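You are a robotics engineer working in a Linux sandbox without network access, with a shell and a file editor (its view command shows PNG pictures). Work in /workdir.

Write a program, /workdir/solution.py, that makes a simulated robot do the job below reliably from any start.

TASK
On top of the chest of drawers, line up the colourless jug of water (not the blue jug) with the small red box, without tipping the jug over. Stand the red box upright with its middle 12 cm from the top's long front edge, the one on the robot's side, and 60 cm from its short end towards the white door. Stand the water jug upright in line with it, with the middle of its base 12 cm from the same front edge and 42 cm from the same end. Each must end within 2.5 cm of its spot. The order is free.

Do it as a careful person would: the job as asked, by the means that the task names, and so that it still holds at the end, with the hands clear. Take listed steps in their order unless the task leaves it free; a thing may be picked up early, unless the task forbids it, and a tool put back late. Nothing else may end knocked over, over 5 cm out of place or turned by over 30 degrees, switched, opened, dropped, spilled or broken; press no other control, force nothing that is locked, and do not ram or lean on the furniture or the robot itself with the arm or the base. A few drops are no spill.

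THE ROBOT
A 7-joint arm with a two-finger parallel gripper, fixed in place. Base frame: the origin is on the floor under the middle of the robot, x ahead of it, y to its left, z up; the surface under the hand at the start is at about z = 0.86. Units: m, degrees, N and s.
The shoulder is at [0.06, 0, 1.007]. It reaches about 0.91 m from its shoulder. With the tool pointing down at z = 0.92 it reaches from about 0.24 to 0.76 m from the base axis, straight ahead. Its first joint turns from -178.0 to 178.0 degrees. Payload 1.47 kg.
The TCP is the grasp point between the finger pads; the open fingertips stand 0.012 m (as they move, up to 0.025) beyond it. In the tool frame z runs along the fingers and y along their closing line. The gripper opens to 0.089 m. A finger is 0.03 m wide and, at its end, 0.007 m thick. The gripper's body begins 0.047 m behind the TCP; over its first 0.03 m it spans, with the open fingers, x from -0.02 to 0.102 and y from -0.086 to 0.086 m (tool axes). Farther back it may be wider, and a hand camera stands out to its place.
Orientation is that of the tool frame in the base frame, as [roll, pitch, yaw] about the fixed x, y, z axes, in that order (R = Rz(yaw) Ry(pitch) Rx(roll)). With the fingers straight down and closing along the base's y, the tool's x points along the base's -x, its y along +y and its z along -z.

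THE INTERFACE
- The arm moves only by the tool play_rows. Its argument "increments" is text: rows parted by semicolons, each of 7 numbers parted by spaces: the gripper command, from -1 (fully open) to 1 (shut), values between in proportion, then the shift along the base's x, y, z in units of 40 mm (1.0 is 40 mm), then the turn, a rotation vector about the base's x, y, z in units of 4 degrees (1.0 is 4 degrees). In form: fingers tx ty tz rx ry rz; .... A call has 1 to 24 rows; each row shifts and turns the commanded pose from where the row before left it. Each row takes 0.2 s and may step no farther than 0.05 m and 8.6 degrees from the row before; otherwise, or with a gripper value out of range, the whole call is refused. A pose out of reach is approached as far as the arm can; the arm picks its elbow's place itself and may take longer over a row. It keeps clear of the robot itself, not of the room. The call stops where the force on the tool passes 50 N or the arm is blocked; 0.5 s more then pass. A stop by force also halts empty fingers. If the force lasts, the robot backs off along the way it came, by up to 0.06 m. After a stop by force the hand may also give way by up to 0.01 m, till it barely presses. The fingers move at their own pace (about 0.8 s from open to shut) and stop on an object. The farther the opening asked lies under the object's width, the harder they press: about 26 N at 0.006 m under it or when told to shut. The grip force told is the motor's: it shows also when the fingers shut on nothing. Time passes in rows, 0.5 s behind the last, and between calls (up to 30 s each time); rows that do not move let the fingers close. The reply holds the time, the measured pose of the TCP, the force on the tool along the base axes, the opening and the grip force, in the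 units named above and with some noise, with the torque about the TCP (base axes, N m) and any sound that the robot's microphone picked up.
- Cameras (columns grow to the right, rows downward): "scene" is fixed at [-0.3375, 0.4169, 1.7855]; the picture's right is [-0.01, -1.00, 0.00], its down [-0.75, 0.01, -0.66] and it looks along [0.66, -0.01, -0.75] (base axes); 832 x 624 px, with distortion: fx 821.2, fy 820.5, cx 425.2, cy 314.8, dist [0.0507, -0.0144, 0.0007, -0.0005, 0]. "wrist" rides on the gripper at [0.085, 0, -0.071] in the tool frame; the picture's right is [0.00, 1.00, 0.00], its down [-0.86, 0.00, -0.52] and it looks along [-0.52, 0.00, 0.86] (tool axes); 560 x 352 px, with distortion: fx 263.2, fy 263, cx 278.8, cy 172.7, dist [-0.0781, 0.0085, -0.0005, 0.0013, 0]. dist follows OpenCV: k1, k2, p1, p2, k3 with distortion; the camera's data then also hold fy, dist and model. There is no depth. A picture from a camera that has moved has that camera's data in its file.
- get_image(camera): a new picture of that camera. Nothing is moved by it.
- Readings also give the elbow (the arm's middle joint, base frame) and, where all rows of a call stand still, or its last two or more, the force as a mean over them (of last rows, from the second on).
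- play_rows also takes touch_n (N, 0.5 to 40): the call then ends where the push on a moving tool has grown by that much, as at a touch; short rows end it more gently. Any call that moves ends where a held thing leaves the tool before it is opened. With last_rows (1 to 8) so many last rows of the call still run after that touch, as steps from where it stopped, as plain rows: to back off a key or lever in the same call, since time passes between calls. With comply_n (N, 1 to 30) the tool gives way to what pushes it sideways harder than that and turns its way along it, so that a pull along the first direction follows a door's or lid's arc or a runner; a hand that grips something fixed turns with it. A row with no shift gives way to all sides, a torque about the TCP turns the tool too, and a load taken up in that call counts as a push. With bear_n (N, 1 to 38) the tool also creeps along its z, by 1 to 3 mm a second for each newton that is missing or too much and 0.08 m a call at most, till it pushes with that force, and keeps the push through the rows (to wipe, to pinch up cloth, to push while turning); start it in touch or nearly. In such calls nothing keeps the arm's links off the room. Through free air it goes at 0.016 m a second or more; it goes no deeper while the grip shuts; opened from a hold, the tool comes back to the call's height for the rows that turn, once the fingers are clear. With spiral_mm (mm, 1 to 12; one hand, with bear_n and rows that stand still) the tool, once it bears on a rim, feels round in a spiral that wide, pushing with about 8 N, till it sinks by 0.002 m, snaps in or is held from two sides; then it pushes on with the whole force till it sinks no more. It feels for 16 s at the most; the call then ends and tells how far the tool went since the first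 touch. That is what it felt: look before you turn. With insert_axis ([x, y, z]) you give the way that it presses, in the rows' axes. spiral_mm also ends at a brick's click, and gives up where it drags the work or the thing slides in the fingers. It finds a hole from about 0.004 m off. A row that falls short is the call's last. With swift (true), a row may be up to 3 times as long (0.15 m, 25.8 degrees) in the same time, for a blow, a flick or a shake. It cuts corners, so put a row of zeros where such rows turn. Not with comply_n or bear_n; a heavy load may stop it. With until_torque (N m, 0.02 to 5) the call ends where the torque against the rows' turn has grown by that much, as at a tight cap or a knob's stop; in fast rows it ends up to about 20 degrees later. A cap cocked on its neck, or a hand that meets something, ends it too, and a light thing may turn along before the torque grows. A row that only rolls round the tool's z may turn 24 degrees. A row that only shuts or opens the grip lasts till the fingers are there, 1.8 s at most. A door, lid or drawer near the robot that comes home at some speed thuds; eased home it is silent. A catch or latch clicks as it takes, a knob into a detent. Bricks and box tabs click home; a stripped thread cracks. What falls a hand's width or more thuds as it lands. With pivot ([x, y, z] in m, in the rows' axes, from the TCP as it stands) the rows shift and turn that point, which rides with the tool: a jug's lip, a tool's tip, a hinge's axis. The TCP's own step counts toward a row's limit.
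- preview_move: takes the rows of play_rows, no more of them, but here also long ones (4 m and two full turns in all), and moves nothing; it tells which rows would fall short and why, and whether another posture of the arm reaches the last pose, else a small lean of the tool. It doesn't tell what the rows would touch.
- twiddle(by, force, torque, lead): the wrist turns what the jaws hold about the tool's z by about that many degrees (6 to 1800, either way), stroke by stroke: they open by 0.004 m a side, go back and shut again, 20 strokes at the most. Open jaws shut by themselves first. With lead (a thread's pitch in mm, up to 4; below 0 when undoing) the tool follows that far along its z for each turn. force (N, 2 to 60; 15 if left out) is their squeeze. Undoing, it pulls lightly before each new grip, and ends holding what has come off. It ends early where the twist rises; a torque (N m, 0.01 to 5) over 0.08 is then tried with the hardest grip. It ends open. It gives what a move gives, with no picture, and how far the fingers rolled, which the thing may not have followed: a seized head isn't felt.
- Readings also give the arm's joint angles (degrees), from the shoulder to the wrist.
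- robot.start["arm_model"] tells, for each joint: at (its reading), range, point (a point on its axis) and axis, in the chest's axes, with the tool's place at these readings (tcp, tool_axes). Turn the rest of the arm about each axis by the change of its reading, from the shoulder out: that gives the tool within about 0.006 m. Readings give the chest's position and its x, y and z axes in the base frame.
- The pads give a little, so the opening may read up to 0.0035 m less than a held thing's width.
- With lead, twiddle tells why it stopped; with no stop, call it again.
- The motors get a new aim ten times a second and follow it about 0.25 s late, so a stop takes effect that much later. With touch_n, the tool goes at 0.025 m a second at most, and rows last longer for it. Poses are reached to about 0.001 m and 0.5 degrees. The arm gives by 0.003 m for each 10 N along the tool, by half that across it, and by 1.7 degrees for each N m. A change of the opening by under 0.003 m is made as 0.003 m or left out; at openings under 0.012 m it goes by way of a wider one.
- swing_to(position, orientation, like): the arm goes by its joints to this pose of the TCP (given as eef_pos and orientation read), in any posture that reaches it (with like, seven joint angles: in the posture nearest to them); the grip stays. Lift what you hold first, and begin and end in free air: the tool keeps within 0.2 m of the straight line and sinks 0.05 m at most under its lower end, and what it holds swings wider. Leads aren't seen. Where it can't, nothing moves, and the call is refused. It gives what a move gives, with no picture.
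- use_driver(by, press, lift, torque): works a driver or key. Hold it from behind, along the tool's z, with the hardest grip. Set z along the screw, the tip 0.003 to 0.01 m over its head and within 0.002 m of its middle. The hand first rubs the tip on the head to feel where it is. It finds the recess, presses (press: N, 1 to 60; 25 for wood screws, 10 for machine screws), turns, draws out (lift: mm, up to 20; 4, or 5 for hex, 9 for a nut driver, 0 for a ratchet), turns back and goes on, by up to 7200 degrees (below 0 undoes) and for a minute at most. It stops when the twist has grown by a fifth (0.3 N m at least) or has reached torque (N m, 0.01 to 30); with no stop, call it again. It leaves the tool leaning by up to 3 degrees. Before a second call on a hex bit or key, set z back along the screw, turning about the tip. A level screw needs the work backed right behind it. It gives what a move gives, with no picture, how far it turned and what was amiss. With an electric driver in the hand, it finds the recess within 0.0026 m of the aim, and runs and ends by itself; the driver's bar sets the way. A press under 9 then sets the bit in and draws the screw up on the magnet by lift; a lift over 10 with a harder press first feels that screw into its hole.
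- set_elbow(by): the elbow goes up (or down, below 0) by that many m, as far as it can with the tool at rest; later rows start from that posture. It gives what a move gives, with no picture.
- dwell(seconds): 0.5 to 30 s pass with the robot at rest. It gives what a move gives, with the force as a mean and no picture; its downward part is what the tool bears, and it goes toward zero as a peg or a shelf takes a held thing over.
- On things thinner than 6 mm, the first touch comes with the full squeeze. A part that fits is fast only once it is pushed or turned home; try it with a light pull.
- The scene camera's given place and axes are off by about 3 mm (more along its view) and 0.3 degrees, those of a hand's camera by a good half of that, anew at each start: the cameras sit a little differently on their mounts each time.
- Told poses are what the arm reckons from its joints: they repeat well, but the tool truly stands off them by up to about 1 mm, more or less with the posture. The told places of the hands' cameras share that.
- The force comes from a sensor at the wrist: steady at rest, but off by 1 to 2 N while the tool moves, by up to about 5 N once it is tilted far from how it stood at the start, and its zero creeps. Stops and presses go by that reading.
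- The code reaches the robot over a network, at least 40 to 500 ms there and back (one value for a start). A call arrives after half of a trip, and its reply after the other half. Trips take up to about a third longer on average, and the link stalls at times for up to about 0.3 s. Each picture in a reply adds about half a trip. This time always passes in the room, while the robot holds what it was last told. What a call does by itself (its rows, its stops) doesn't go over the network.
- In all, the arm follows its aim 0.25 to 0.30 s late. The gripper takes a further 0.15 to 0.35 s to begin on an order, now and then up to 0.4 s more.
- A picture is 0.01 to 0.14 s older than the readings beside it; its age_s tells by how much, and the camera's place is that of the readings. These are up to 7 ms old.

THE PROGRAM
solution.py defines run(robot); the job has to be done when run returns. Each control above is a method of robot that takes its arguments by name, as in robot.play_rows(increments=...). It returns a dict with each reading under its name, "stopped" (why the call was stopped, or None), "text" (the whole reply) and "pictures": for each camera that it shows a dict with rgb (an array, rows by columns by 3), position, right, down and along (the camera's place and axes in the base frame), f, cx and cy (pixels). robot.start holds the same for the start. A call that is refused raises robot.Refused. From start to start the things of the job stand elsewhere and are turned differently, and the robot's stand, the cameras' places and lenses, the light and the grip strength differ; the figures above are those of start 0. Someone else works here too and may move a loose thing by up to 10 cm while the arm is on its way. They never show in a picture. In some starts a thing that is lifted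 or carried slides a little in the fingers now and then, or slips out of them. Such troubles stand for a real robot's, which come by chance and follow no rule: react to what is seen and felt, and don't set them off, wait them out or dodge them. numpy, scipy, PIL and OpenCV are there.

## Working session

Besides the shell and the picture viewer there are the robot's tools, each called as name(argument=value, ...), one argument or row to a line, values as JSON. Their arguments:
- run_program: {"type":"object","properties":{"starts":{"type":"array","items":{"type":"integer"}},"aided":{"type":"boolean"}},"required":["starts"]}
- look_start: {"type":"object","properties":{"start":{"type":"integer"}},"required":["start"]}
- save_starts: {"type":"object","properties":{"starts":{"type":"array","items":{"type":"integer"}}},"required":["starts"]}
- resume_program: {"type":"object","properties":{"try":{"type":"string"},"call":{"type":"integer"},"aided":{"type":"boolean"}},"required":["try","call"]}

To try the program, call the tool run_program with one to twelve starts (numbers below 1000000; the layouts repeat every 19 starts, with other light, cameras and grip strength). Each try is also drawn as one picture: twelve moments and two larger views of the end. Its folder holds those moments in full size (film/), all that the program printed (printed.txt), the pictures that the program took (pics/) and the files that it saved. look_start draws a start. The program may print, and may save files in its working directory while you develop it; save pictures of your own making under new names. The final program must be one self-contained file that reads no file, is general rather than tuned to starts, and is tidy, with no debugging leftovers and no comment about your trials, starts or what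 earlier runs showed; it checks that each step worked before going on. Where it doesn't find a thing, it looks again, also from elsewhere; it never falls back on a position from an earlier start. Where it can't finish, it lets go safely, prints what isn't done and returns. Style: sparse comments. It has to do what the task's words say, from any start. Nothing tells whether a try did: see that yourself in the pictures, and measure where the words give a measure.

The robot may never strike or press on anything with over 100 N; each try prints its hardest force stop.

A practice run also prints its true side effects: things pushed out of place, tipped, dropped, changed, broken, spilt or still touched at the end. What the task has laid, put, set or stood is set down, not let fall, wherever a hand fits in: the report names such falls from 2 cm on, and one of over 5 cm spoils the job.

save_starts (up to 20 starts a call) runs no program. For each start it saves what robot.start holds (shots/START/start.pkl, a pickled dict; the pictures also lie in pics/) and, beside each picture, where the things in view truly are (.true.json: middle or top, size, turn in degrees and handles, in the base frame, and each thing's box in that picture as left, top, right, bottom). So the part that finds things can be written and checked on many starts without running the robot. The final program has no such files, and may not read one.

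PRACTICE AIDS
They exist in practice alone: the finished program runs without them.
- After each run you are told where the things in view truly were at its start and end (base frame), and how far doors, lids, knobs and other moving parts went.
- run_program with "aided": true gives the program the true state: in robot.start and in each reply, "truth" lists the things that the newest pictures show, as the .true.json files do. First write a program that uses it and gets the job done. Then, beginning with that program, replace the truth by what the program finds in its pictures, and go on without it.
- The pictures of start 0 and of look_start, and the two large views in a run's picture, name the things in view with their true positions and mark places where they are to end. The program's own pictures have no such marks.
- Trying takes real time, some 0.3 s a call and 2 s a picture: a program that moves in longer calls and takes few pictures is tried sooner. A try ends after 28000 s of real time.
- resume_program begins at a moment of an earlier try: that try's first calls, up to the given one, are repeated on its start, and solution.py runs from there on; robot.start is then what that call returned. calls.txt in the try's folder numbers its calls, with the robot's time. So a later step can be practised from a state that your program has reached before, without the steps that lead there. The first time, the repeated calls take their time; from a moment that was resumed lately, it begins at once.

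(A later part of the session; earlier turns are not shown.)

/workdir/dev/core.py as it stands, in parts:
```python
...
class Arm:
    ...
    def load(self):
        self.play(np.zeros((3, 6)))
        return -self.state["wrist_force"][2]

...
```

```bash
cd /workdir; ls runs | tail -30; cat runs/010_start13/printed.txt; cut -c1-230 runs/010_start13/trace.txt
```

```text
002_start15
003_start10
008_start0
008_start15
008_start7
009_start1
009_start2
009_start3
009_start4
009_start5
009_start6
009_start7
009_start8
010_start11
010_start12
010_start13
010_start14
010_start16
010_start17
010_start18
010_start9
Moving the red box: the red box has slid in the fingers.
Moving the water jug: the water jug has slid in the fingers.
Moving the red box: the red box is not between the fingers.
Done: the red box stands 0.4 cm from its spot.
Done: the water jug stands 0.3 cm from its spot.
      TRUE red ring box [0.151, 0.576, 0.873] 69.0 0
      TRUE water jug [0.568, 0.167, 0.928] -55.0 0
1 play 3.4 [0.5443, 0.1764, 1.1392] [-179.8, -0.2, 135.0] F [0.0, -0.3, 0.0] T [0.05, -0.01, 0.0] w 0.0887 0.0 j -23.5 -118.0  
      TRUE jug of bath detergent [0.711, 0.264, 0.928] -45.0 0
2 get_image wrist
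3 play 6.5 [0.3744, 0.3468, 1.1905] [-180.0, -10.0, 135.0] F [-0.1, -0.3, 0.3] T [0.03, -0.01, -0.01] w 0.0887 0.1 j -10.5 -91.3  
4 get_image wrist
5 play 9.3 [0.2048, 0.5161, 1.1799] [179.9, -19.8, 134.8] F [0.0, 0.2, -0.5] T [-0.01, 0.03, 0.0] w 0.0887 0.1 j 2.8 -67.8  
6 get_image wrist
   seen {'red box': (array([0.1396, 0.5754, 0.8603]), -109.8, False), 'water jug': (array([0.5514, 0.183 , 0.8603]), -57.0, True), 'blue jug': (array([0.6917, 0.2795, 0.8603]), -48.0, True)}
   seen {'water jug': (array([0.5526, 0.1835, 0.8603]), -54.0, True), 'blue jug': (array([0.6925, 0.2782, 0.8603]), -48.0, True)}
   seen {'water jug': (array([0.5518, 0.1824, 0.8603]), -54.0, True)}
   seen {'red box': (array([0.1463, 0.5762, 0.8603]), -111.3, False)}
   TOP [ 0.5428 -0.0297  0.8603] 44.95603625527306
7 play 12.1 [0.1472, 0.5763, 1.0606] [-179.9, 0.0, 135.1] F [-0.1, 0.3, 0.1] T [-0.05, -0.01, 0.0] w 0.0887 0.1 j 1.2 -53.5  
8 get_image wrist
   seen {'red box': (array([0.1469, 0.5764, 0.8603]), -111.2, True)}
   grasp red box Pose(position=array([0.1469, 0.5764, 0.8883]), yaw=np.float64(-111.19727720729351), roll=0.0, pitch=0.0)
9 play 15.7 [0.1467, 0.5762, 1.0603] [179.8, -0.1, 68.8] F [-0.2, 0.1, -0.4] T [-0.01, -0.02, 0.0] w 0.0887 0.0 j -5.3 11.6  
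10 play 17.4 [0.1476, 0.5761, 0.9483] [179.8, 0.0, 68.9] F [0.1, -0.1, -0.1] T [0.02, 0.02, 0.0] w 0.0887 0.1 j -7.0 10.8  
11 get_image wrist
   seen {'red box': (array([0.1497, 0.5793, 0.8603]), -111.1, True)}
12 play 19.1 [0.149, 0.5792, 0.941] [-179.9, 0.3, 68.9] F [0.1, 0.1, 0.0] T [-0.02, 0.01, -0.01] w 0.0887 0.2 j -6.8 10.4  
13 play 22.5 [0.1499, 0.5793, 0.8879] [-179.8, -0.3, 68.9] F [0.0, -0.4, 0.3] T [0.05, 0.01, 0.0] w 0.0887 0.1 j -6.0 10.2  
14 get_image wrist
   inhand red box [-0.     -0.0001 -0.0283] exp [-0.0002 -0.     -0.0276] 
   route 2
15 play 24.2 [0.15, 0.5793, 0.888] [-179.8, -0.4, 68.9] F [-0.4, 0.0, 0.1] T [-0.01, -0.05, 0.0] w 0.0887 0.0 j -6.0 10.2  
16 play 26.5 [0.15, 0.5793, 0.8882] [-179.8, -0.4, 68.9] F [0.0, 0.1, 0.3] T [-0.01, 0.01, 0.01] w 0.0496 22.2 j -6.0 10.1  
      TRUE red ring box [0.149, 0.577, 0.873] 69.0 0
17 get_image wrist
   inhand red box [-0.0017 -0.0007 -0.0295] exp [-0.     -0.0001 -0.0283] 
18 play 28.6 [0.1501, 0.5792, 0.9034] [-179.8, -0.4, 68.9] F [-0.2, 0.2, -0.1] T [-0.03, -0.03, -0.01] w 0.0499 22.9 j -5.9 10.3  
      TRUE red ring box [0.149, 0.576, 0.873] 69.0 0
19 get_image wrist
   inhand red box [-0.0022 -0.0008 -0.0445] exp [-0.0017 -0.0007 -0.0295] 
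20 play 30.4 [0.15, 0.5792, 0.903] [-179.8, -0.4, 68.9] F [-0.3, 0.0, 0.2] T [0.0, -0.06, 0.0] w 0.0499 23.0 j -5.8 10.3 stopped in row 4: the force on the tool changed by as much as was asked; the commanded pose now lies on the r
21 play 32.6 [0.1501, 0.5792, 0.903] [-179.8, -0.4, 68.9] F [0.1, 0.2, 0.0] T [-0.02, 0.01, 0.0] w 0.0887 0.1 j -5.9 10.4  
22 play 35.7 [0.1504, 0.5794, 1.06] [-179.8, -0.4, 68.9] F [0.0, -0.2, 0.2] T [0.03, -0.01, 0.0] w 0.0887 0.1 j -4.3 11.2  
23 play 39.9 [0.5522, 0.1821, 1.0959] [179.9, 0.0, 134.7] F [-0.2, 0.3, 0.0] T [-0.06, -0.04, 0.0] w 0.0887 0.1 j -31.5 -118.5  
24 get_image wrist
   seen {'water jug': (array([0.553 , 0.1836, 0.8603]), -57.0, True), 'blue jug': (array([0.6923, 0.2781, 0.8603]), -45.0, True)}
   grasp water jug Pose(position=array([0.5187, 0.1494, 0.9773]), yaw=np.float64(-45.043963744726966), roll=3.5, pitch=0.0)
25 play 42.2 [0.5519, 0.1824, 1.0957] [179.9, 0.0, 134.6] F [0.0, 0.1, 0.0] T [-0.02, 0.0, 0.01] w 0.044 0.1 j -31.5 -118.3  
26 play 43.9 [0.518, 0.1494, 1.06] [176.4, 0.3, 135.2] F [0.0, 0.1, 0.1] T [-0.02, 0.01, 0.0] w 0.044 0.1 j -30.8 -117.0  
27 play 45.3 [0.5196, 0.1492, 1.0375] [176.4, -0.2, 135.1] F [-0.1, 0.3, 0.1] T [-0.05, -0.01, 0.0] w 0.044 0.1 j -30.9 -117.8  
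28 get_image wrist
   seen {'water jug': (array([0.5527, 0.1832, 0.8603]), -57.0, True)}
29 play 47.0 [0.5184, 0.149, 1.0293] [177.0, 0.2, 134.6] F [0.1, 0.3, 0.1] T [-0.05, 0.02, 0.0] w 0.044 0.0 j -30.6 -116.8  
30 play 50.4 [0.5186, 0.1487, 0.9776] [176.4, -0.2, 135.1] F [-0.3, 0.2, 0.1] T [-0.03, -0.03, 0.0] w 0.044 0.1 j -30.4 -118.8  
31 get_image wrist
   inhand water jug [ 0.0335  0.0346 -0.1171] exp [ 0.0341  0.0345 -0.1173] 0.36666666666666664
   route 3
32 play 52.1 [0.5186, 0.1489, 0.978] [176.4, -0.2, 135.1] F [0.0, 0.0, 0.3] T [-0.01, 0.0, 0.0] w 0.044 0.0 j -30.4 -118.8  
33 play 54.2 [0.519, 0.149, 0.9784] [176.3, -0.2, 135.1] F [1.0, 1.0, 0.8] T [-0.02, -0.08, 0.0] w 0.0059 26.7 j -30.4 -118.8  
      TRUE water jug [0.566, 0.166, 0.928] -53.0 0
34 get_image wrist
   inhand water jug [ 0.03    0.0333 -0.1176] exp [ 0.0335  0.0346 -0.1171] 0.43333333333333335
35 play 56.3 [0.5177, 0.1485, 0.9921] [176.5, -0.1, 135.1] F [0.0, 0.1, -5.2] T [-0.2, 0.18, 0.0] w 0.0059 27.0 j -30.1 -118.2  
      TRUE water jug [0.565, 0.165, 0.942] -53.0 0
36 get_image wrist
   inhand water jug [ 0.0307  0.0332 -0.1176] exp [ 0.03    0.0333 -0.1176] 0.4
37 play 58.0 [0.5178, 0.1484, 0.9921] [176.5, -0.1, 135.1] F [-0.1, -0.3, -5.4] T [-0.15, 0.18, 0.01] w 0.0059 26.1 j -30.1 -118.2  
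38 play 60.4 [0.4482, 0.2071, 0.9934] [176.2, -0.3, 135.1] F [-0.1, 0.2, -5.0] T [-0.2, 0.16, 0.0] w 0.0059 27.0 j -22.5 -104.9  
      TRUE water jug [0.495, 0.224, 0.943] -53.0 0
39 get_image wrist
   inhand water jug [ 0.0299  0.0332 -0.117 ] exp [ 0.0307  0.0332 -0.1176] 0.4111111111111111
40 play 62.0 [0.4483, 0.2071, 0.9935] [176.2, -0.3, 135.1] F [0.0, 0.0, -5.4] T [-0.16, 0.19, 0.0] w 0.0059 26.8 j -22.5 -104.9  
41 play 64.4 [0.375, 0.263, 0.9941] [176.1, -0.2, 135.0] F [-1.0, -1.2, -1.5] T [0.02, 0.01, 0.0] w 0.0077 1.3 j -16.5 -91.4  
      TRUE water jug [0.422, 0.277, 0.929] -56.0 1
42 get_image wrist
      TRUE water jug [0.423, 0.28, 0.928] -54.0 0
   inhand water jug [ 0.0311  0.0335 -0.1333] exp [ 0.0299  0.0332 -0.117 ] 0.5666666666666667
43 play 66.3 [0.3758, 0.2622, 0.992] [176.4, -0.6, 135.0] F [0.6, -0.3, 0.0] T [-0.05, 0.11, -0.01] w 0.0059 26.5 j -16.7 -92.0 stopped in row 4: the force on the tool changed by as much as was asked; the commanded pose now lies o
      TRUE water jug [0.423, 0.28, 0.928] -53.0 0
44 play 68.2 [0.3756, 0.2622, 0.992] [176.1, 0.0, 135.0] F [0.0, 0.0, 0.1] T [-0.01, 0.01, 0.0] w 0.044 0.0 j -16.4 -91.4  
      TRUE water jug [0.423, 0.279, 0.928] -54.0 0
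45 play 70.4 [0.3756, 0.263, 1.0608] [176.0, 0.0, 135.0] F [0.2, 0.2, 0.2] T [-0.03, 0.05, 0.0] w 0.044 0.0 j -15.1 -91.3  
46 play 72.5 [0.3756, 0.2628, 1.0605] [176.1, 0.0, 135.0] F [-0.2, -0.1, -0.2] T [0.02, -0.01, 0.0] w 0.0887 0.1 j -15.1 -91.3  
47 play 75.2 [0.2322, 0.4514, 1.1608] [-179.9, -0.2, 135.3] F [-0.1, -0.3, -0.1] T [0.05, -0.02, 0.0] w 0.0887 0.1 j 2.2 -66.2  
48 get_image wrist
   seen {'water jug': (array([0.4061, 0.2958, 0.8603]), -54.0, True)}
49 play 77.9 [0.1492, 0.579, 1.0602] [179.8, 0.0, 134.7] F [-0.2, -0.2, 0.2] T [0.02, -0.02, 0.0] w 0.0887 0.0 j 5.0 -52.3  
50 get_image wrist
   seen {'red box': (array([0.1448, 0.5764, 0.8603]), -111.6, True)}
51 play 79.6 [0.145, 0.576, 1.0597] [179.8, 0.0, 134.7] F [-0.2, -0.1, -0.1] T [0.01, -0.02, 0.01] w 0.0887 0.1 j 5.2 -51.9  
52 get_image wrist
   seen {'red box': (array([0.145 , 0.5764, 0.8603]), -111.6, True)}
   grasp red box Pose(position=array([0.145 , 0.5764, 0.8883]), yaw=np.float64(-111.58256632831639), roll=0.0, pitch=0.0)
53 play 83.1 [0.1458, 0.5761, 1.0607] [-179.7, 0.0, 68.8] F [-0.2, 0.0, -0.2] T [-0.02, -0.02, 0.01] w 0.0887 0.2 j -1.4 12.3  
54 play 84.9 [0.1443, 0.5767, 0.9489] [-179.7, 0.1, 68.4] F [0.1, 0.0, 0.5] T [-0.01, 0.02, 0.0] w 0.0887 0.1 j -3.6 12.1  
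55 get_image wrist
   seen {'red box': (array([0.1481, 0.5795, 0.8603]), -111.0, True)}
56 play 86.6 [0.1479, 0.5791, 0.9395] [179.6, 0.0, 68.9] F [0.0, -0.1, 0.4] T [0.01, 0.0, 0.0] w 0.0887 0.1 j -3.7 11.8  
57 play 89.9 [0.1481, 0.5791, 0.8881] [-179.8, 0.1, 68.9] F [-0.2, -0.3, 0.0] T [0.05, -0.03, 0.01] w 0.0887 0.1 j -2.8 11.3  
      TRUE red ring box [0.169, 0.523, 0.873] 68.0 0
58 get_image wrist
   inhand red box [ 0.0137 -0.0787 -0.0528] exp [ 0.      0.0004 -0.0278] 
59 play 93.7 [0.1488, 0.579, 1.0602] [-179.8, 0.1, 68.9] F [-0.1, -0.1, -0.1] T [0.01, -0.02, 0.0] w 0.0887 0.1 j -1.2 12.0  
60 play 96.8 [0.4056, 0.2967, 1.0958] [179.8, -0.2, 135.1] F [-0.3, 0.3, 0.2] T [-0.04, -0.04, 0.0] w 0.0887 0.1 j -14.8 -93.6  
61 get_image wrist
   seen {'water jug': (array([0.4076, 0.2959, 0.8603]), -54.0, True)}
   grasp water jug Pose(position=array([0.3734, 0.2617, 0.9773]), yaw=np.float64(-45.043963744726966), roll=3.5, pitch=0.0)
62 play 99.3 [0.4055, 0.2963, 1.0961] [179.8, -0.1, 135.1] F [-0.4, -0.1, 0.0] T [0.01, -0.05, 0.01] w 0.0443 0.1 j -14.8 -93.5  
63 play 100.9 [0.3727, 0.2617, 1.0601] [176.8, 0.1, 135.1] F [-0.1, -0.1, 0.2] T [0.0, 0.0, 0.0] w 0.0443 0.0 j -18.6 -90.1  
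64 play 102.2 [0.3738, 0.2615, 1.0369] [176.4, 0.2, 134.6] F [-0.2, 0.0, 0.2] T [-0.02, -0.02, 0.0] w 0.0443 0.0 j -18.6 -89.6  
65 get_image wrist
   seen {'water jug': (array([0.4077, 0.296 , 0.8603]), -54.0, True)}
66 play 103.9 [0.3735, 0.2621, 1.0298] [176.2, -0.3, 135.1] F [-0.1, 0.0, 0.1] T [0.0, 0.0, 0.0] w 0.0443 0.0 j -19.0 -90.5  
67 play 107.3 [0.3735, 0.262, 0.9766] [176.6, -0.2, 135.0] F [-0.1, 0.0, 0.1] T [-0.01, -0.01, 0.01] w 0.0443 0.1 j -19.3 -90.8  
68 get_image wrist
   inhand water jug [ 0.0334  0.0341 -0.1161] exp [ 0.0342  0.034  -0.1163] 0.43333333333333335
   route 1
69 play 109.0 [0.3735, 0.2621, 0.9768] [176.6, -0.2, 135.0] F [0.0, 0.4, -0.1] T [-0.07, 0.0, 0.0] w 0.0443 0.2 j -19.3 -90.8  
70 play 110.9 [0.3738, 0.2624, 0.977] [176.5, -0.2, 135.0] F [0.6, 1.0, 0.5] T [0.03, -0.09, -0.04] w 0.0059 26.7 j -19.3 -90.7  
      TRUE water jug [0.421, 0.279, 0.928] -53.0 0
71 get_image wrist
   inhand water jug [ 0.0308  0.0331 -0.1167] exp [ 0.0334  0.0341 -0.1161] 0.43333333333333335
72 play 113.0 [0.3737, 0.2619, 0.9912] [177.1, -0.2, 135.1] F [-0.3, -0.1, -5.4] T [-0.16, 0.16, 0.0] w 0.0059 26.7 j -18.9 -90.8  
      TRUE water jug [0.42, 0.279, 0.936] -51.0 1
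73 get_image wrist
      TRUE water jug [0.42, 0.279, 0.937] -51.0 1
   inhand water jug [ 0.0333  0.0342 -0.1236] exp [ 0.0308  0.0331 -0.1167] 0.5333333333333333
74 play 114.7 [0.3735, 0.2617, 0.9916] [176.5, 0.0, 135.0] F [-0.2, -0.1, -5.4] T [-0.17, 0.16, -0.01] w 0.0059 26.8 j -18.8 -90.5  
      TRUE water jug [0.421, 0.279, 0.937] -51.0 1
75 play 117.0 [0.2978, 0.3185, 0.9986] [176.9, -0.4, 134.9] F [-0.2, 0.2, -5.4] T [-0.2, 0.17, 0.01] w 0.0059 27.1 j -9.9 -78.7  
      TRUE water jug [0.345, 0.336, 0.944] -51.0 1
76 get_image wrist
   inhand water jug [ 0.034   0.0347 -0.1237] exp [ 0.0333  0.0342 -0.1236] 0.5444444444444444
77 play 118.7 [0.2977, 0.3184, 0.9988] [176.8, -0.3, 135.0] F [-0.1, 0.2, -5.5] T [-0.2, 0.18, 0.01] w 0.0059 25.6 j -9.8 -78.6  
78 play 121.6 [0.2976, 0.3181, 0.9827] [176.7, -0.2, 134.9] F [-0.7, -0.2, -3.8] T [-0.17, 0.12, -0.02] w 0.0059 26.7 j -9.7 -78.6 stopped in row 11: the force on the tool changed by as much as was asked; the commanded pose now li
      TRUE water jug [0.345, 0.336, 0.928] -51.0 1
79 play 123.3 [0.2978, 0.3185, 0.9823] [176.5, -0.1, 135.0] F [0.0, 0.3, 0.1] T [-0.06, 0.0, -0.01] w 0.044 0.1 j -9.6 -78.5  
      TRUE water jug [0.346, 0.336, 0.928] -50.0 0
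80 play 125.5 [0.2984, 0.3183, 1.0606] [176.5, -0.1, 135.0] F [0.0, 0.2, 0.0] T [-0.04, 0.01, -0.01] w 0.044 0.1 j -8.5 -78.8  
81 play 127.5 [0.2978, 0.3191, 1.0602] [176.5, -0.1, 135.0] F [-0.4, 0.0, -0.2] T [-0.01, -0.06, -0.01] w 0.0887 0.0 j -8.5 -78.7  
82 play 129.6 [0.232, 0.4506, 1.1597] [-180.0, -0.2, 134.9] F [-0.2, 0.1, 0.0] T [-0.01, -0.03, 0.0] w 0.0887 0.1 j 0.5 -65.8  
83 get_image wrist
   seen {'water jug': (array([0.3281, 0.3522, 0.8603]), -51.0, True)}
84 play 132.9 [0.1489, 0.5791, 1.0609] [-179.8, 0.2, 134.8] F [0.0, 0.0, -0.3] T [-0.01, 0.0, 0.0] w 0.0887 0.1 j 6.9 -51.9  
85 get_image wrist
   seen {'red box': (array([0.1649, 0.5228, 0.8603]), -112.8, True)}
86 play 135.6 [0.1636, 0.5233, 1.0607] [-179.9, -0.2, 134.8] F [-0.4, 0.0, -0.1] T [-0.01, -0.05, 0.01] w 0.0887 0.1 j 6.7 -55.3  
87 get_image wrist
   seen {'red box': (array([0.1652, 0.5223, 0.8603]), -112.6, True)}
88 get_image wrist
   seen {'red box': (array([0.1652, 0.5225, 0.8603]), -112.3, True)}
   grasp red box Pose(position=array([0.1652, 0.5225, 0.8883]), yaw=np.float64(-112.3132889926505), roll=0.0, pitch=0.0)
89 play 139.6 [0.1667, 0.5223, 1.0601] [-179.9, 0.2, 67.9] F [-0.2, 0.1, 0.0] T [-0.03, -0.03, 0.0] w 0.0887 0.0 j -2.9 10.1  
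90 play 141.3 [0.165, 0.5223, 0.9483] [179.8, -0.1, 68.0] F [-0.1, -0.2, 0.1] T [0.02, 0.0, 0.0] w 0.0887 0.1 j -1.4 10.6  
91 get_image wrist
   seen {'red box': (array([0.168 , 0.5259, 0.8603]), -112.2, True)}
92 play 143.0 [0.1682, 0.5258, 0.9404] [179.8, -0.1, 67.5] F [-0.3, 0.2, 0.0] T [-0.04, -0.05, 0.0] w 0.0887 0.0 j -1.5 10.8  
93 play 146.4 [0.1673, 0.5259, 0.8883] [-179.9, 0.2, 68.0] F [-0.1, 0.2, 0.0] T [-0.05, 0.0, 0.01] w 0.0887 0.1 j -0.7 10.1  
94 get_image wrist
   inhand red box [ 0.0011 -0.0003 -0.0286] exp [ 0.0007 -0.     -0.028 ] 
   route 1
95 play 148.1 [0.1673, 0.5259, 0.8886] [-179.9, 0.2, 68.0] F [-0.2, 0.1, 0.0] T [-0.03, -0.02, 0.01] w 0.0887 0.1 j -0.7 10.1  
96 play 150.3 [0.1673, 0.526, 0.8888] [-179.8, 0.2, 68.0] F [-0.3, 0.2, -0.2] T [-0.05, -0.03, 0.01] w 0.0496 20.4 j -0.7 10.1  
      TRUE red ring box [0.166, 0.524, 0.873] 68.0 0
97 get_image wrist
   inhand red box [-0.0019 -0.0002 -0.0296] exp [ 0.0011 -0.0003 -0.0286] 
98 play 152.4 [0.1676, 0.5256, 0.9038] [-179.8, 0.2, 68.0] F [-0.3, 0.2, 0.0] T [-0.04, -0.03, 0.01] w 0.0496 20.4 j -0.6 10.1  
      TRUE red ring box [0.166, 0.523, 0.888] 68.0 0
99 get_image wrist
   inhand red box [-0.002  -0.     -0.0294] exp [-0.0019 -0.0002 -0.0296] 
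100 play 154.7 [0.2057, 0.4798, 0.9033] [-179.8, 0.2, 68.0] F [-0.3, 0.1, -0.3] T [-0.03, -0.04, 0.01] w 0.0496 19.7 j -2.1 4.6  
      TRUE red ring box [0.205, 0.477, 0.888] 68.0 0
101 get_image wrist
   inhand red box [-0.0017  0.     -0.0294] exp [-0.002  -0.     -0.0294] 
102 play 157.7 [0.2059, 0.4798, 0.8889] [-179.9, 0.2, 68.0] F [-0.1, 0.1, 0.6] T [-0.06, 0.01, 0.0] w 0.0496 19.9 j -1.8 4.6 stopped in row 10: the force on the tool changed by as much as was asked; the commanded pose now lies on 
      TRUE red ring box [0.205, 0.477, 0.873] 68.0 0
103 play 159.7 [0.2059, 0.4798, 0.8889] [-179.9, 0.2, 68.0] F [-0.4, -0.1, -0.2] T [0.01, -0.05, 0.0] w 0.0887 0.1 j -1.8 4.6  
104 play 163.0 [0.2062, 0.4799, 1.0611] [-179.9, 0.2, 68.0] F [-0.1, 0.0, -0.1] T [-0.01, -0.02, -0.01] w 0.0887 0.1 j 0.0 5.0  
105 play 166.2 [0.2321, 0.4506, 1.1598] [-180.0, -0.2, 134.7] F [0.1, -0.1, -0.2] T [0.0, 0.02, 0.0] w 0.0887 0.0 j 1.7 -65.6  
106 get_image wrist
   seen {'red box': (array([0.2004, 0.478 , 0.8603]), -112.5, True), 'water jug': (array([0.3279, 0.3523, 0.8603]), -51.0, True)}
```

```bash
cd /workdir; cat runs/010_start14/printed.txt; cut -c1-200 runs/010_start14/trace.txt | sed -n 10,200p | grep -v "^[0-9]* get_image" | sed 's/T \[[^]]*\] //'
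```

```text
Moving the red box: the red box has slid in the fingers.
Moving the red box: stopped in row 12: the force on the tool changed by as much as was asked; the commanded pose now lies on the row's line, as far along as the tool got.
Done: the red box stands 0.2 cm from its spot.
Done: the water jug stands 0.0 cm from its spot.
   seen {'red box': (array([0.0921, 0.6019, 0.8608]), -7.7, False), 'water jug': (array([0.4266, 0.4882, 0.8608]), -57.0, False), 'blue jug': (array([0.6729, 0.3249, 0.8608]), -45.0, True)}
   seen {'blue jug': (array([0.6832, 0.314 , 0.8608]), -48.0, True)}
   seen {'water jug': (array([0.4332, 0.4802, 0.8608]), -60.0, True)}
   seen {'red box': (array([0.0966, 0.5947, 0.8608]), -7.4, False)}
   TOP [0.5101 0.0048 0.8608] 44.77659377391095
7 play 10.0 [0.0962, 0.5939, 1.0612] [179.7, 0.0, 134.8] F [-0.3, -0.3, 0.1] w 0.0888 0.0 j 9.9 -45.8  
   seen {'red box': (array([0.0967, 0.5942, 0.8608]), -8.1, True)}
   grasp red box Pose(position=array([0.0967, 0.5942, 0.8888]), yaw=np.float64(-8.054159116207728), roll=0.0, pitch=0.0)
9 play 12.5 [0.0972, 0.5946, 1.0609] [-179.9, 0.0, 172.0] F [-0.1, -0.1, -0.1] w 0.0888 0.1 j 16.0 -81.8  
10 play 14.1 [0.0971, 0.5945, 0.9485] [-179.9, -0.1, 171.9] F [-0.1, -0.2, 0.4] w 0.0888 0.1 j 16.6 -80.8  
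   seen {'red box': (array([0.097 , 0.5937, 0.8608]), -7.9, True)}
12 play 15.4 [0.0974, 0.5935, 0.9408] [-179.8, -0.1, 172.0] F [-0.1, -0.2, 0.1] w 0.0888 0.0 j 16.7 -80.7  
13 play 18.7 [0.0967, 0.5936, 0.8888] [179.8, 0.2, 172.1] F [0.1, -0.1, 0.3] w 0.0888 0.0 j 13.8 -80.8  
   inhand red box [ 0.0006  0.0006 -0.0286] exp [ 0.0003  0.0001 -0.028 ] 
   route 2
15 play 20.1 [0.0967, 0.5938, 0.8893] [179.7, 0.2, 172.1] F [0.1, -0.2, 0.3] w 0.0888 0.0 j 13.8 -80.8  
16 play 21.9 [0.0967, 0.5937, 0.8892] [179.7, 0.2, 172.1] F [0.0, 0.0, 0.2] w 0.0495 12.7 j 13.8 -80.8  
      TRUE red ring box [0.096, 0.593, 0.873] 172.0 0
   inhand red box [ 0.0006 -0.0007 -0.0295] exp [ 0.0006  0.0006 -0.0286] 
18 play 23.9 [0.097, 0.5934, 0.9043] [179.7, 0.2, 172.1] F [-0.1, 0.0, -0.3] w 0.0495 12.5 j 14.1 -80.9  
      TRUE red ring box [0.097, 0.593, 0.888] 172.0 0
   inhand red box [ 0.0001 -0.0005 -0.0296] exp [ 0.0006 -0.0007 -0.0295] 
20 play 25.8 [0.1343, 0.5549, 0.9043] [179.8, 0.2, 172.1] F [-0.2, 0.0, -0.1] w 0.0495 13.1 j 14.0 -85.7  
      TRUE red ring box [0.134, 0.555, 0.888] 172.0 0
   inhand red box [ 0.0003 -0.0004 -0.0292] exp [ 0.0001 -0.0005 -0.0296] 
22 play 28.2 [0.1723, 0.5157, 0.9041] [179.7, 0.1, 172.1] F [0.1, 0.0, -0.1] w 0.0501 14.4 j 13.3 -91.4  
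      TRUE red ring box [0.162, 0.517, 0.874] 172.0 0
   inhand red box [-0.0102  0.001  -0.0433] exp [ 0.0003 -0.0004 -0.0292] 
24 play 29.7 [0.172, 0.516, 0.9035] [179.6, 0.1, 172.1] F [0.0, -0.1, 0.2] w 0.0501 13.8 j 13.4 -91.4 stopped in row 4: the force on the tool changed by as much as was asked; the c
      TRUE red ring box [0.162, 0.517, 0.873] 172.0 0
25 play 31.5 [0.172, 0.516, 0.9035] [179.6, 0.1, 172.1] F [-0.1, 0.0, 0.1] w 0.0888 0.1 j 13.4 -91.4  
26 play 34.5 [0.1721, 0.5156, 1.0603] [179.7, 0.1, 172.1] F [-0.1, -0.1, 0.1] w 0.0888 0.1 j 15.4 -92.5  
27 play 36.9 [0.434, 0.4802, 1.0956] [179.9, -0.2, 135.1] F [0.0, 0.0, 0.1] w 0.0888 0.0 j 4.8 -81.9  
   seen {'water jug': (array([0.4328, 0.4805, 0.8608]), -54.0, True), 'blue jug': (array([0.6816, 0.3146, 0.8608]), -48.0, True)}
   grasp water jug Pose(position=array([0.3984, 0.4464, 0.9778]), yaw=np.float64(-45.22340622608908), roll=3.5, pitch=0.0)
29 play 39.1 [0.4336, 0.4803, 1.0957] [179.9, -0.1, 135.2] F [-0.1, -0.2, -0.2] w 0.0444 0.1 j 4.8 -81.9  
30 play 41.2 [0.399, 0.4467, 1.0623] [176.7, 0.1, 134.7] F [0.1, 0.1, 0.0] w 0.0444 0.0 j 1.5 -81.3  
31 play 42.4 [0.3986, 0.4462, 1.0377] [176.3, 0.0, 134.7] F [-0.1, 0.0, 0.4] w 0.0444 0.2 j 1.7 -81.2  
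   seen {'water jug': (array([0.4334, 0.481 , 0.8608]), -54.0, True)}
33 play 43.8 [0.3985, 0.4476, 1.029] [176.3, 0.0, 134.7] F [-0.1, -0.1, 0.4] w 0.0444 0.0 j 1.9 -81.1  
34 play 47.7 [0.3983, 0.4457, 0.9778] [176.8, 0.1, 134.6] F [0.0, -0.2, 0.3] w 0.0444 0.1 j 2.3 -81.0  
   inhand water jug [ 0.0337  0.0352 -0.1156] exp [ 0.0351  0.0353 -0.117 ] 0.34444444444444444
   route 2
36 play 49.1 [0.3984, 0.4458, 0.9779] [176.8, 0.1, 134.6] F [-0.1, -0.3, 0.5] w 0.0444 0.2 j 2.3 -81.0  
37 play 50.9 [0.3988, 0.4461, 0.9782] [176.7, 0.0, 134.6] F [1.4, 1.3, 0.8] w 0.0063 26.1 j 2.3 -81.0  
      TRUE water jug [0.444, 0.463, 0.928] -55.0 0
   inhand water jug [ 0.0311  0.0324 -0.1155] exp [ 0.0337  0.0352 -0.1156] 0.32222222222222224
39 play 52.6 [0.3983, 0.4461, 0.9923] [176.8, 0.0, 134.7] F [-0.1, -0.1, -4.8] w 0.0063 26.1 j 2.4 -81.1  
      TRUE water jug [0.443, 0.463, 0.942] -55.0 0
   inhand water jug [ 0.0322  0.0322 -0.1162] exp [ 0.0311  0.0324 -0.1155] 0.3111111111111111
41 play 53.9 [0.3983, 0.4461, 0.9919] [176.8, 0.0, 134.6] F [0.0, -0.1, -5.2] w 0.0063 25.5 j 2.4 -81.1  
      TRUE water jug [0.443, 0.463, 0.941] -55.0 1
42 play 55.9 [0.334, 0.4017, 0.9938] [176.8, 0.0, 134.7] F [-0.1, 0.0, -5.1] w 0.0063 25.6 j 4.2 -78.5  
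      TRUE water jug [0.379, 0.419, 0.943] -55.0 1
   inhand water jug [ 0.0328  0.0326 -0.1165] exp [ 0.0322  0.0322 -0.1162] 0.37777777777777777
44 play 57.2 [0.3341, 0.4016, 0.9941] [176.8, 0.0, 134.6] F [0.1, -0.1, -5.3] w 0.0063 25.6 j 4.2 -78.4  
45 play 59.4 [0.266, 0.3545, 0.9943] [176.8, -0.1, 134.6] F [-0.1, 0.0, -5.0] w 0.0063 26.0 j 6.4 -75.6  
      TRUE water jug [0.311, 0.371, 0.943] -55.0 1
   inhand water jug [ 0.0339  0.0336 -0.1174] exp [ 0.0328  0.0326 -0.1165] 0.4444444444444444
47 play 60.8 [0.2664, 0.3548, 0.9945] [176.8, -0.1, 134.6] F [0.0, 0.1, -5.2] w 0.0063 25.7 j 6.4 -75.6  
      TRUE water jug [0.312, 0.372, 0.943] -55.0 1
48 play 63.5 [0.2664, 0.3548, 0.9782] [176.4, 0.0, 134.6] F [-0.2, -0.1, -4.3] w 0.0063 26.0 j 6.7 -75.3 stopped in row 10: the force on the tool changed by as much as was asked; 
      TRUE water jug [0.312, 0.372, 0.928] -55.0 0
49 play 65.2 [0.2664, 0.3548, 0.9782] [176.4, 0.0, 134.6] F [0.1, 0.0, 0.3] w 0.0441 0.0 j 6.7 -75.4  
50 play 67.4 [0.2658, 0.3549, 1.0612] [176.3, 0.0, 134.6] F [0.2, 0.0, 0.2] w 0.0441 0.1 j 6.7 -75.7  
51 play 69.4 [0.2658, 0.355, 1.061] [176.4, 0.0, 134.6] F [0.0, 0.0, 0.2] w 0.0888 0.1 j 6.7 -75.7  
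52 play 71.5 [0.2012, 0.4866, 1.1614] [179.9, 0.3, 134.8] F [-0.3, -0.1, 0.1] w 0.0888 0.0 j 16.9 -58.9  
   seen {'red box': (array([0.1614, 0.5173, 0.8608]), -7.9, True), 'water jug': (array([0.2993, 0.3872, 0.8608]), -54.0, True)}
54 play 73.3 [0.1607, 0.5175, 1.0599] [-179.9, -0.2, 134.9] F [0.0, -0.1, 0.2] w 0.0888 0.2 j 19.4 -53.6  
   seen {'red box': (array([0.1617, 0.517 , 0.8608]), -7.5, True), 'water jug': (array([0.2999, 0.3869, 0.8608]), -54.0, True)}
   grasp red box Pose(position=array([0.1617, 0.517 , 0.8888]), yaw=np.float64(-7.543355659978943), roll=0.0, pitch=0.0)
56 play 75.8 [0.1629, 0.517, 1.0615] [180.0, -0.2, 172.5] F [0.1, 0.0, 0.3] w 0.0888 0.2 j 22.7 -91.0  
57 play 77.3 [0.1616, 0.5167, 0.949] [-179.9, -0.2, 172.4] F [-0.1, 0.1, 0.4] w 0.0888 0.1 j 23.0 -89.8  
   seen {'red box': (array([0.1623, 0.5166, 0.8608]), -7.9, True)}
59 play 78.7 [0.1629, 0.5169, 0.9411] [-179.7, 0.2, 172.4] F [0.1, 0.0, 0.3] w 0.0888 0.0 j 22.9 -89.3  
      TRUE red ring box [0.16, 0.508, 0.873] 172.0 0
60 play 81.6 [0.1616, 0.5174, 0.899] [-179.9, 0.4, 172.1] F [-0.1, -0.2, 0.8] w 0.0888 0.1 j 18.9 -88.5 stopped in row 12: the force on the tool changed by as much as was asked; th
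      TRUE red ring box [0.147, 0.435, 0.873] 169.0 0
61 play 84.8 [0.1615, 0.5167, 1.0602] [180.0, 0.4, 172.1] F [0.0, -0.1, 0.1] w 0.0888 0.1 j 21.1 -90.4  
62 play 87.0 [0.2013, 0.4865, 1.1616] [179.5, -0.3, 134.6] F [-0.2, -0.2, 0.2] w 0.0888 0.1 j 17.5 -58.8  
   seen {'red box': (array([0.1456, 0.4345, 0.8608]), -11.3, True), 'water jug': (array([0.2992, 0.3874, 0.8608]), -54.0, True)}
64 play 88.8 [0.1564, 0.4458, 1.0602] [-179.8, -0.1, 134.7] F [0.2, 0.0, 0.4] w 0.0888 0.0 j 18.7 -58.3  
   seen {'red box': (array([0.1463, 0.4349, 0.8608]), -10.8, True), 'water jug': (array([0.3001, 0.3868, 0.8608]), -54.0, True)}
   grasp red box Pose(position=array([0.1463, 0.4349, 0.8888]), yaw=np.float64(-10.783646343237052), roll=0.0, pitch=0.0)
66 play 91.0 [0.147, 0.4351, 1.0608] [-179.8, 0.2, 169.4] F [0.0, -0.2, 0.0] w 0.0888 0.0 j 18.0 -92.4  
67 play 92.6 [0.1457, 0.4348, 0.9491] [179.8, 0.0, 169.3] F [-0.3, -0.3, 0.3] w 0.0888 0.0 j 19.2 -91.7  
   seen {'red box': (array([0.1468, 0.4346, 0.8608]), -11.0, True)}
69 play 94.0 [0.1474, 0.4342, 0.9404] [-179.8, -0.2, 168.7] F [-0.1, 0.0, 0.3] w 0.0888 0.1 j 19.2 -91.4  
70 play 97.2 [0.1462, 0.4338, 0.8886] [179.8, 0.0, 168.8] F [0.0, 0.1, 0.3] w 0.0888 0.2 j 19.8 -89.8  
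   inhand red box [ 0.0004  0.0009 -0.0278] exp [ 0.0006  0.0008 -0.0278] 
   route 1
72 play 98.6 [0.1462, 0.434, 0.8889] [179.8, 0.0, 168.8] F [0.1, 0.1, 0.4] w 0.0888 0.0 j 19.8 -89.8  
73 play 100.4 [0.1462, 0.4339, 0.8889] [179.8, 0.0, 169.2] F [-0.1, 0.0, 0.5] w 0.0495 12.6 j 19.8 -90.2  
      TRUE red ring box [0.147, 0.434, 0.873] 169.0 0
   inhand red box [ 0.0007 -0.0003 -0.0287] exp [ 0.0004  0.0009 -0.0278] 
75 play 102.1 [0.1465, 0.4348, 0.9039] [179.8, 0.0, 169.2] F [0.2, -0.1, -0.1] w 0.0495 10.0 j 19.9 -90.6  
      TRUE red ring box [0.147, 0.435, 0.888] 169.0 0
   inhand red box [ 0.0005 -0.0004 -0.0291] exp [ 0.0007 -0.0003 -0.0287] 
77 play 104.4 [0.1711, 0.5156, 0.9043] [179.8, 0.1, 169.2] F [-0.2, -0.3, -0.1] w 0.0495 13.1 j 15.3 -88.0  
      TRUE red ring box [0.171, 0.515, 0.888] 169.0 0
   inhand red box [ 0.0004 -0.0004 -0.0289] exp [ 0.0005 -0.0004 -0.0291] 
79 play 107.3 [0.1717, 0.5159, 0.8891] [179.8, 0.1, 169.2] F [0.2, 0.1, 0.5] w 0.0495 13.2 j 15.3 -87.7 stopped in row 11: the force on the tool changed by as much as was asked; th
      TRUE red ring box [0.172, 0.516, 0.873] 169.0 0
80 play 109.1 [0.1717, 0.5159, 0.8891] [179.8, 0.1, 169.2] F [0.1, -0.2, 0.2] w 0.0888 0.0 j 15.3 -87.7  
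81 play 112.3 [0.1712, 0.5158, 1.0604] [179.8, 0.1, 169.2] F [0.0, -0.1, 0.2] w 0.0888 0.1 j 17.6 -89.2  
82 play 114.3 [0.2018, 0.4861, 1.1614] [180.0, 0.1, 134.6] F [-0.2, -0.2, 0.2] w 0.0888 0.0 j 14.7 -59.1  
   seen {'red box': (array([0.1709, 0.5154, 0.8608]), -11.5, True), 'water jug': (array([0.2994, 0.3872, 0.8608]), -54.0, True)}
```

```bash
cd /workdir/dev; cat common.py; cat summ.py; python3 - <<'E'
from common import *
import numpy as np, pickle, json, glob
E
```

```text
import pickle,cv2,numpy as np,json
def load(i):
    d=pickle.load(open(f'/workdir/shots/{i}/start.pkl','rb'))
    T={}
    for c in ('scene','wrist'):
        for t in json.load(open(f'/workdir/shots/{i}/pics/000_{c}.true.json'))['things']: T[t['name']]=t
    return d,T
def proj(p,P):
    P=np.asarray(P,float)
    q=(P-np.asarray(p['position']))@np.array([p['right'],p['down'],p['along']]).T
    z=np.maximum(q[...,2],1e-6);x=q[...,0]/z;y=q[...,1]/z
    k1,k2,p1,p2,k3=p['dist'];r=x*x+y*y;s=1+r*(k1+r*(k2+r*k3))
    u=(x*s+2*p1*x*y+p2*(r+2*x*x))*p['f']+p['cx'];v=(y*s+p1*(r+2*y*y)+2*p2*x*y)*p['fy']+p['cy']
    bad=(r>3)|(q[...,2]<0.01)
    return np.stack([np.where(bad,-1e3,u),np.where(bad,-1e3,v)],-1)
U=np.array([-1,1,0])/2**.5;V=np.array([1,1,0])/2**.5
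def pics(d,M):
    R=M.Rotation.from_euler('xyz',d['orientation'],degrees=True);p=np.array(d['eef_pos'])
    return [M.Picture(d['pictures']['scene'],M.arm_corners(p,R,np.array(d['elbow']))),M.Picture(d['pictures']['wrist'],M.finger_corners(p,R,d['gripper_width']))]
import os
ids=sorted(int(x) for x in os.listdir('/workdir/shots'))
def truetop(T,M): return M.Top(np.array(T['stock chest top']['top'])-.46*U-.15*V,45.)
def jugbase(j):
    y=np.radians(j['yaw']);c=np.array(j['centre'])-.0215*np.array([np.cos(y),np.sin(y),0]);c[2]=j['foot_top_z'][0];return c
np.set_printoptions(precision=4,suppress=True,linewidth=160)
import glob
def runpics(run,M,cam='wrist'):
    "yield (entry, Picture, rgb)"
    E=pickle.load(open(f'{run}/pics.pkl','rb'))
    fs={}
    for f in sorted(glob.glob(f'{run}/pics/*.json')):
        if f.endswith('true.json'): continue
        d=json.load(open(f));fs.setdefault(tuple(np.round(d['position'],4)),[]).append((f,d))
    for e in E:
        c=fs[tuple(np.round(e['origin'],4))];f,d=c.pop(0) if len(c)>1 else c[0]
        if cam and e['camera']!=cam: continue
        d=dict(d);d['rgb']=cv2.imread(f[:-5]+'.png')[:,:,::-1];s=e['state'];e['file']=f[:-5]+'.png'
        R=M.Rotation.from_euler('xyz',s['orientation'],degrees=True);p=np.array(s['eef_pos'])
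        yield e,M.Picture(d,M.finger_corners(p,R,s['gripper_width']) if e['camera']=='wrist' else M.arm_corners(p,R,np.array(s['elbow']))),d['rgb']
from common import *
import sys,re
runs=sorted(sum([glob.glob('../runs/'+a+'*') for a in sys.argv[1:]],[]))
for run in runs:
    n=int(run.split('start')[1]);T0=load(n%19)[1];o=np.array(T0['stock chest top']['top'])-.46*U-.15*V
    L=open(run+'/trace.txt').read().split('\n')
    tl=[l for l in L if 'TOP' in l][0].replace('[',' ').replace(']',' ').split()[1:];d=np.array(tl[:3],float)-o
    E=pickle.load(open(run+'/pics.pkl','rb'));T=E[-1]['truth'];s=''
    if T:
        b=np.array(T['red ring box']['centre'])-o;j=jugbase(T['water jug'])-o
        s='box %5.1f %5.1f jug %5.1f %5.1f'%(b@U*1e3-600,b@V*1e3-120,j@U*1e3-420,j@V*1e3-120)
        s+=' maxtilt %d'%max(int(l.split()[-1]) for l in L if 'TRUE water' in l)
    j7=[float(re.search(r' j (\S+) (\S+)',l).group(2)) for l in L if ' play ' in l];j3=[float(re.search(r' j (\S+) (\S+)',l).group(1)) for l in L if ' play ' in l]
    print(run[8:],'t',E[-1]['state']['t'],'top du %.1f dv %.1f dz %.1f dyaw %.2f'%(d@U*1e3,d@V*1e3,d[2]*1e3,float(tl[3])-45),s,'j7 %.0f j3 %.0f'%(max(np.abs(j7)),max(np.abs(j3))),'grasps',sum('grasp' in l for l in L),[l for l in open(run+'/printed.txt').read().split('\n') if l and not l.startswith('Done')])
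```

```bash
cd /workdir; python3 - <<'E'
import pickle, json, glob, numpy as np
U=np.array([-1,1,0])/2**.5; V=np.array([1,1,0])/2**.5
for s in range(19):
    fs=sorted(glob.glob(f'shots/{s}/pics/*.true.json'))
    T={}
    for f in fs:
        d=json.load(open(f))
        for t in (d if isinstance(d,list) else d.get('things',d)):
            T[t['name']]=t
    if s==0: print(T.keys()); print(T['water jug'])
    top=T['stock chest top']
    c=np.array(top.get('centre',top.get('top')))-.46*U-.15*V
    o=[f'{s:2d} robot({-c@U:.2f},{-c@V:.2f})']
    for n in ('red ring box','water jug','jug of bath detergent'):
        if n in T:
            p=np.array(T[n]['centre'])-c
            o.append(f"{n[:6]} ({p@U:.2f},{p@V:.2f}) {T[n].get('yaw')}")
    print(' | '.join(o))
import os
odd=[]
for d in sorted(os.listdir('shots'),key=int):
    st=pickle.load(open(f'shots/{d}/start.pkl','rb'))
    j=st['joint angles']
    if j[6]>-20 or j[0]<-10 or abs(j[2])>35 or j[0]>85: print(d,int(d)%19,j,st['eef_pos'],st['orientation'])
E
```

```text
dict_keys(['red ring box', 'stock chest top', 'water jug', 'jug of bath detergent', 'wire drawer', 'signets drawer'])
{'name': 'water jug', 'centre': [0.59, 0.087, 0.928], 'size': [0.144, 0.101, 0.135], 'yaw': -55.0, 'tilt': 0, 'foot_top_z': [0.86, 0.995], 'box': [104, 134, 215, 247]}
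 0 robot(0.41,-0.32) | red ri (0.68,0.14) 45.0 | water  (0.05,0.16) -55.0 | jug of (0.05,0.32) -45.0
 1 robot(0.41,-0.32) | red ri (0.67,0.15) -154.0 | water  (0.18,0.10) -55.0 | jug of (0.08,0.29) -45.0
 2 robot(0.41,-0.37) | red ri (0.71,0.13) 0.0 | water  (0.28,0.23) -55.0
 3 robot(0.41,-0.37) | red ri (0.69,0.12) -15.0 | water  (0.27,0.16) -55.0
 4 robot(0.41,-0.32) | red ri (0.73,0.11) 53.0 | water  (0.12,0.14) -55.0
 5 robot(0.36,-0.32) | red ri (0.71,0.11) 90.0 | water  (0.16,0.19) -55.0 | jug of (0.08,0.34) -45.0
 6 robot(0.46,-0.32) | red ri (0.71,0.15) 146.0 | water  (0.34,0.15) -55.0
 7 robot(0.36,-0.42) | red ri (0.67,0.16) -39.0 | water  (0.41,0.22) -55.0 | jug of (0.08,0.28) -45.0
 8 robot(0.41,-0.37) | red ri (0.68,0.13) -109.0 | water  (0.15,0.08) -55.0 | jug of (0.08,0.30) -45.0
 9 robot(0.36,-0.42) | red ri (0.68,0.12) -13.0 | water  (0.38,0.20) -55.0 | jug of (0.08,0.32) -45.0
10 robot(0.36,-0.42) | red ri (0.69,0.13) 94.0 | water  (0.33,0.14) -55.0
11 robot(0.36,-0.37) | red ri (0.71,0.11) -125.0 | water  (0.24,0.10) -55.0
12 robot(0.41,-0.32) | red ri (0.69,0.13) -33.0 | water  (0.25,0.08) -55.0
13 robot(0.41,-0.37) | red ri (0.71,0.14) 69.0 | water  (0.13,0.15) -55.0
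14 robot(0.36,-0.37) | red ri (0.71,0.12) 172.0 | water  (0.37,0.27) -55.0 | jug of (0.08,0.34) -45.0
15 robot(0.36,-0.37) | red ri (0.67,0.14) -22.0 | water  (0.35,0.23) -55.0
16 robot(0.36,-0.42) | red ri (0.68,0.12) -141.0 | water  (0.20,0.14) -55.0
17 robot(0.41,-0.32) | red ri (0.71,0.12) 162.0 | water  (0.06,0.15) -55.0 | jug of (0.05,0.32) -45.0
18 robot(0.46,-0.37) | red ri (0.70,0.16) 56.0 | water  (0.25,0.09) -55.0 | jug of (0.08,0.29) -45.0
1 1 [99.1, -38.3, -57.3, 97.7, -32.3, 103.1, -139.7] [0.457, 0.0729, 1.1492] [180.0, 0.0, -180.0]
3 3 [96.9, 1.2, 4.0, 83.9, -0.1, 94.7, -79.2] [-0.0278, 0.4621, 1.1586] [179.8, 0.0, 180.0]
6 6 [104.0, -4.5, 0.9, 85.1, 0.1, 99.3, -75.1] [-0.0513, 0.4163, 1.1885] [-180.0, 0.0, 180.0]
8 8 [74.3, -40.4, -39.2, 120.6, -24.2, 92.6, -138.7] [0.3817, 0.0879, 1.0959] [180.0, 0.0, 180.0]
12 12 [102.4, -1.6, 0.7, 82.8, 0.0, 98.7, -77.0] [-0.0412, 0.4355, 1.1838] [179.9, 0.0, -179.9]
16 16 [82.7, -38.1, -40.0, 104.5, -24.2, 105.0, -137.5] [0.3822, 0.0872, 1.1731] [179.9, 0.1, -179.9]
100 5 [98.1, -13.6, 0.2, 94.5, 0.0, 99.1, -81.8] [0.005, 0.3797, 1.1882] [-180.0, 0.0, 180.0]
104 9 [73.5, -36.9, -35.9, 118.8, -20.8, 92.3, -137.5] [0.3743, 0.1151, 1.1067] [180.0, 0.1, -180.0]
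109 14 [107.3, -5.5, 0.9, 100.1, 0.1, 85.5, -71.7] [-0.0803, 0.4249, 1.1072] [-180.0, 0.0, 179.9]
111 16 [92.0, -13.8, 0.5, 96.5, 0.1, 97.3, -87.5] [0.0422, 0.3867, 1.178] [180.0, 0.0, -180.0]
112 17 [93.6, 2.7, 0.2, 84.4, 0.0, 92.9, -86.0] [0.0285, 0.4789, 1.1446] [-179.9, 0.0, 179.8]
114 0 [97.7, 3.3, 1.3, 89.5, -0.1, 87.2, -80.9] [-0.0164, 0.4851, 1.1104] [180.0, 0.0, 179.9]
116 2 [101.2, 4.2, 1.2, 90.9, -0.1, 84.9, -77.6] [-0.046, 0.4866, 1.095] [180.0, 0.0, 180.0]
121 7 [107.6, 2.0, 1.2, 88.1, 0.0, 89.9, -71.2] [-0.0945, 0.4559, 1.1283] [-180.0, 0.0, -180.0]
125 11 [100.9, -7.5, 1.0, 95.5, 0.2, 92.1, -78.1] [-0.0295, 0.4194, 1.1472] [-179.9, 0.0, 180.0]
130 16 [93.9, 0.3, 1.2, 84.5, 0.0, 95.2, -84.9] [0.0187, 0.4624, 1.1607] [180.0, 0.0, 180.0]
131 17 [69.7, -39.6, -38.8, 113.3, -23.9, 98.6, -145.8] [0.3892, 0.0436, 1.1338] [180.0, 0.1, 179.9]
132 18 [99.3, 0.3, 0.3, 87.6, 0.0, 92.1, -80.3] [-0.0186, 0.4626, 1.1427] [180.0, 0.0, 180.0]
134 1 [94.8, -1.3, 1.3, 92.1, 0.0, 89.2, -84.0] [0.0108, 0.4625, 1.1264] [-179.9, 0.1, -179.9]
142 9 [71.4, -36.6, -36.0, 115.2, -20.6, 95.4, -140.9] [0.3798, 0.0945, 1.1256] [-180.0, 0.1, -180.0]
149 16 [95.2, -7.7, 0.2, 96.8, 0.1, 91.0, -84.6] [0.0193, 0.428, 1.1408] [-180.0, 0.0, 180.0]
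152 0 [72.2, -20.8, -36.2, 110.4, -12.0, 86.6, -141.4] [0.4105, 0.1802, 1.1056] [179.9, 0.0, 180.0]
153 1 [68.6, -37.0, -38.0, 107.3, -22.3, 102.4, -148.3] [0.3896, 0.0365, 1.1625] [-180.0, 0.0, 179.9]
156 4 [93.2, -0.2, 0.7, 85.6, 0.0, 94.6, -86.2] [0.0288, 0.4618, 1.1576] [180.0, 0.0, -179.9]
159 7 [108.5, -10.1, 0.2, 106.0, 0.1, 84.1, -71.3] [-0.0764, 0.4024, 1.0999] [180.0, 0.0, 180.0]
165 13 [66.8, -32.7, -35.8, 102.3, -19.0, 104.4, -149.4] [0.3882, 0.0517, 1.1861] [-180.0, 0.0, -180.0]
169 17 [100.4, -37.9, -57.5, 98.9, -31.4, 101.6, -137.6] [0.4535, 0.0915, 1.1434] [179.5, -0.2, 179.8]
170 18 [85.3, -20.5, 0.3, 113.1, 0.0, 87.3, -94.4] [0.0879, 0.3675, 1.1143] [-180.0, 0.1, -180.0]
172 1 [-81.9, -57.2, 45.3, 116.1, 38.7, 107.0, 139.9] [0.3918, 0.018, 1.1084] [-180.0, 0.1, -180.0]
175 4 [75.4, -41.9, -40.3, 122.1, -25.6, 92.0, -137.9] [0.3822, 0.085, 1.0875] [179.9, 0.0, 180.0]
179 8 [94.7, 1.7, 0.4, 93.8, -0.1, 84.6, -85.0] [0.0176, 0.4835, 1.0963] [-180.0, 0.1, -180.0]
```

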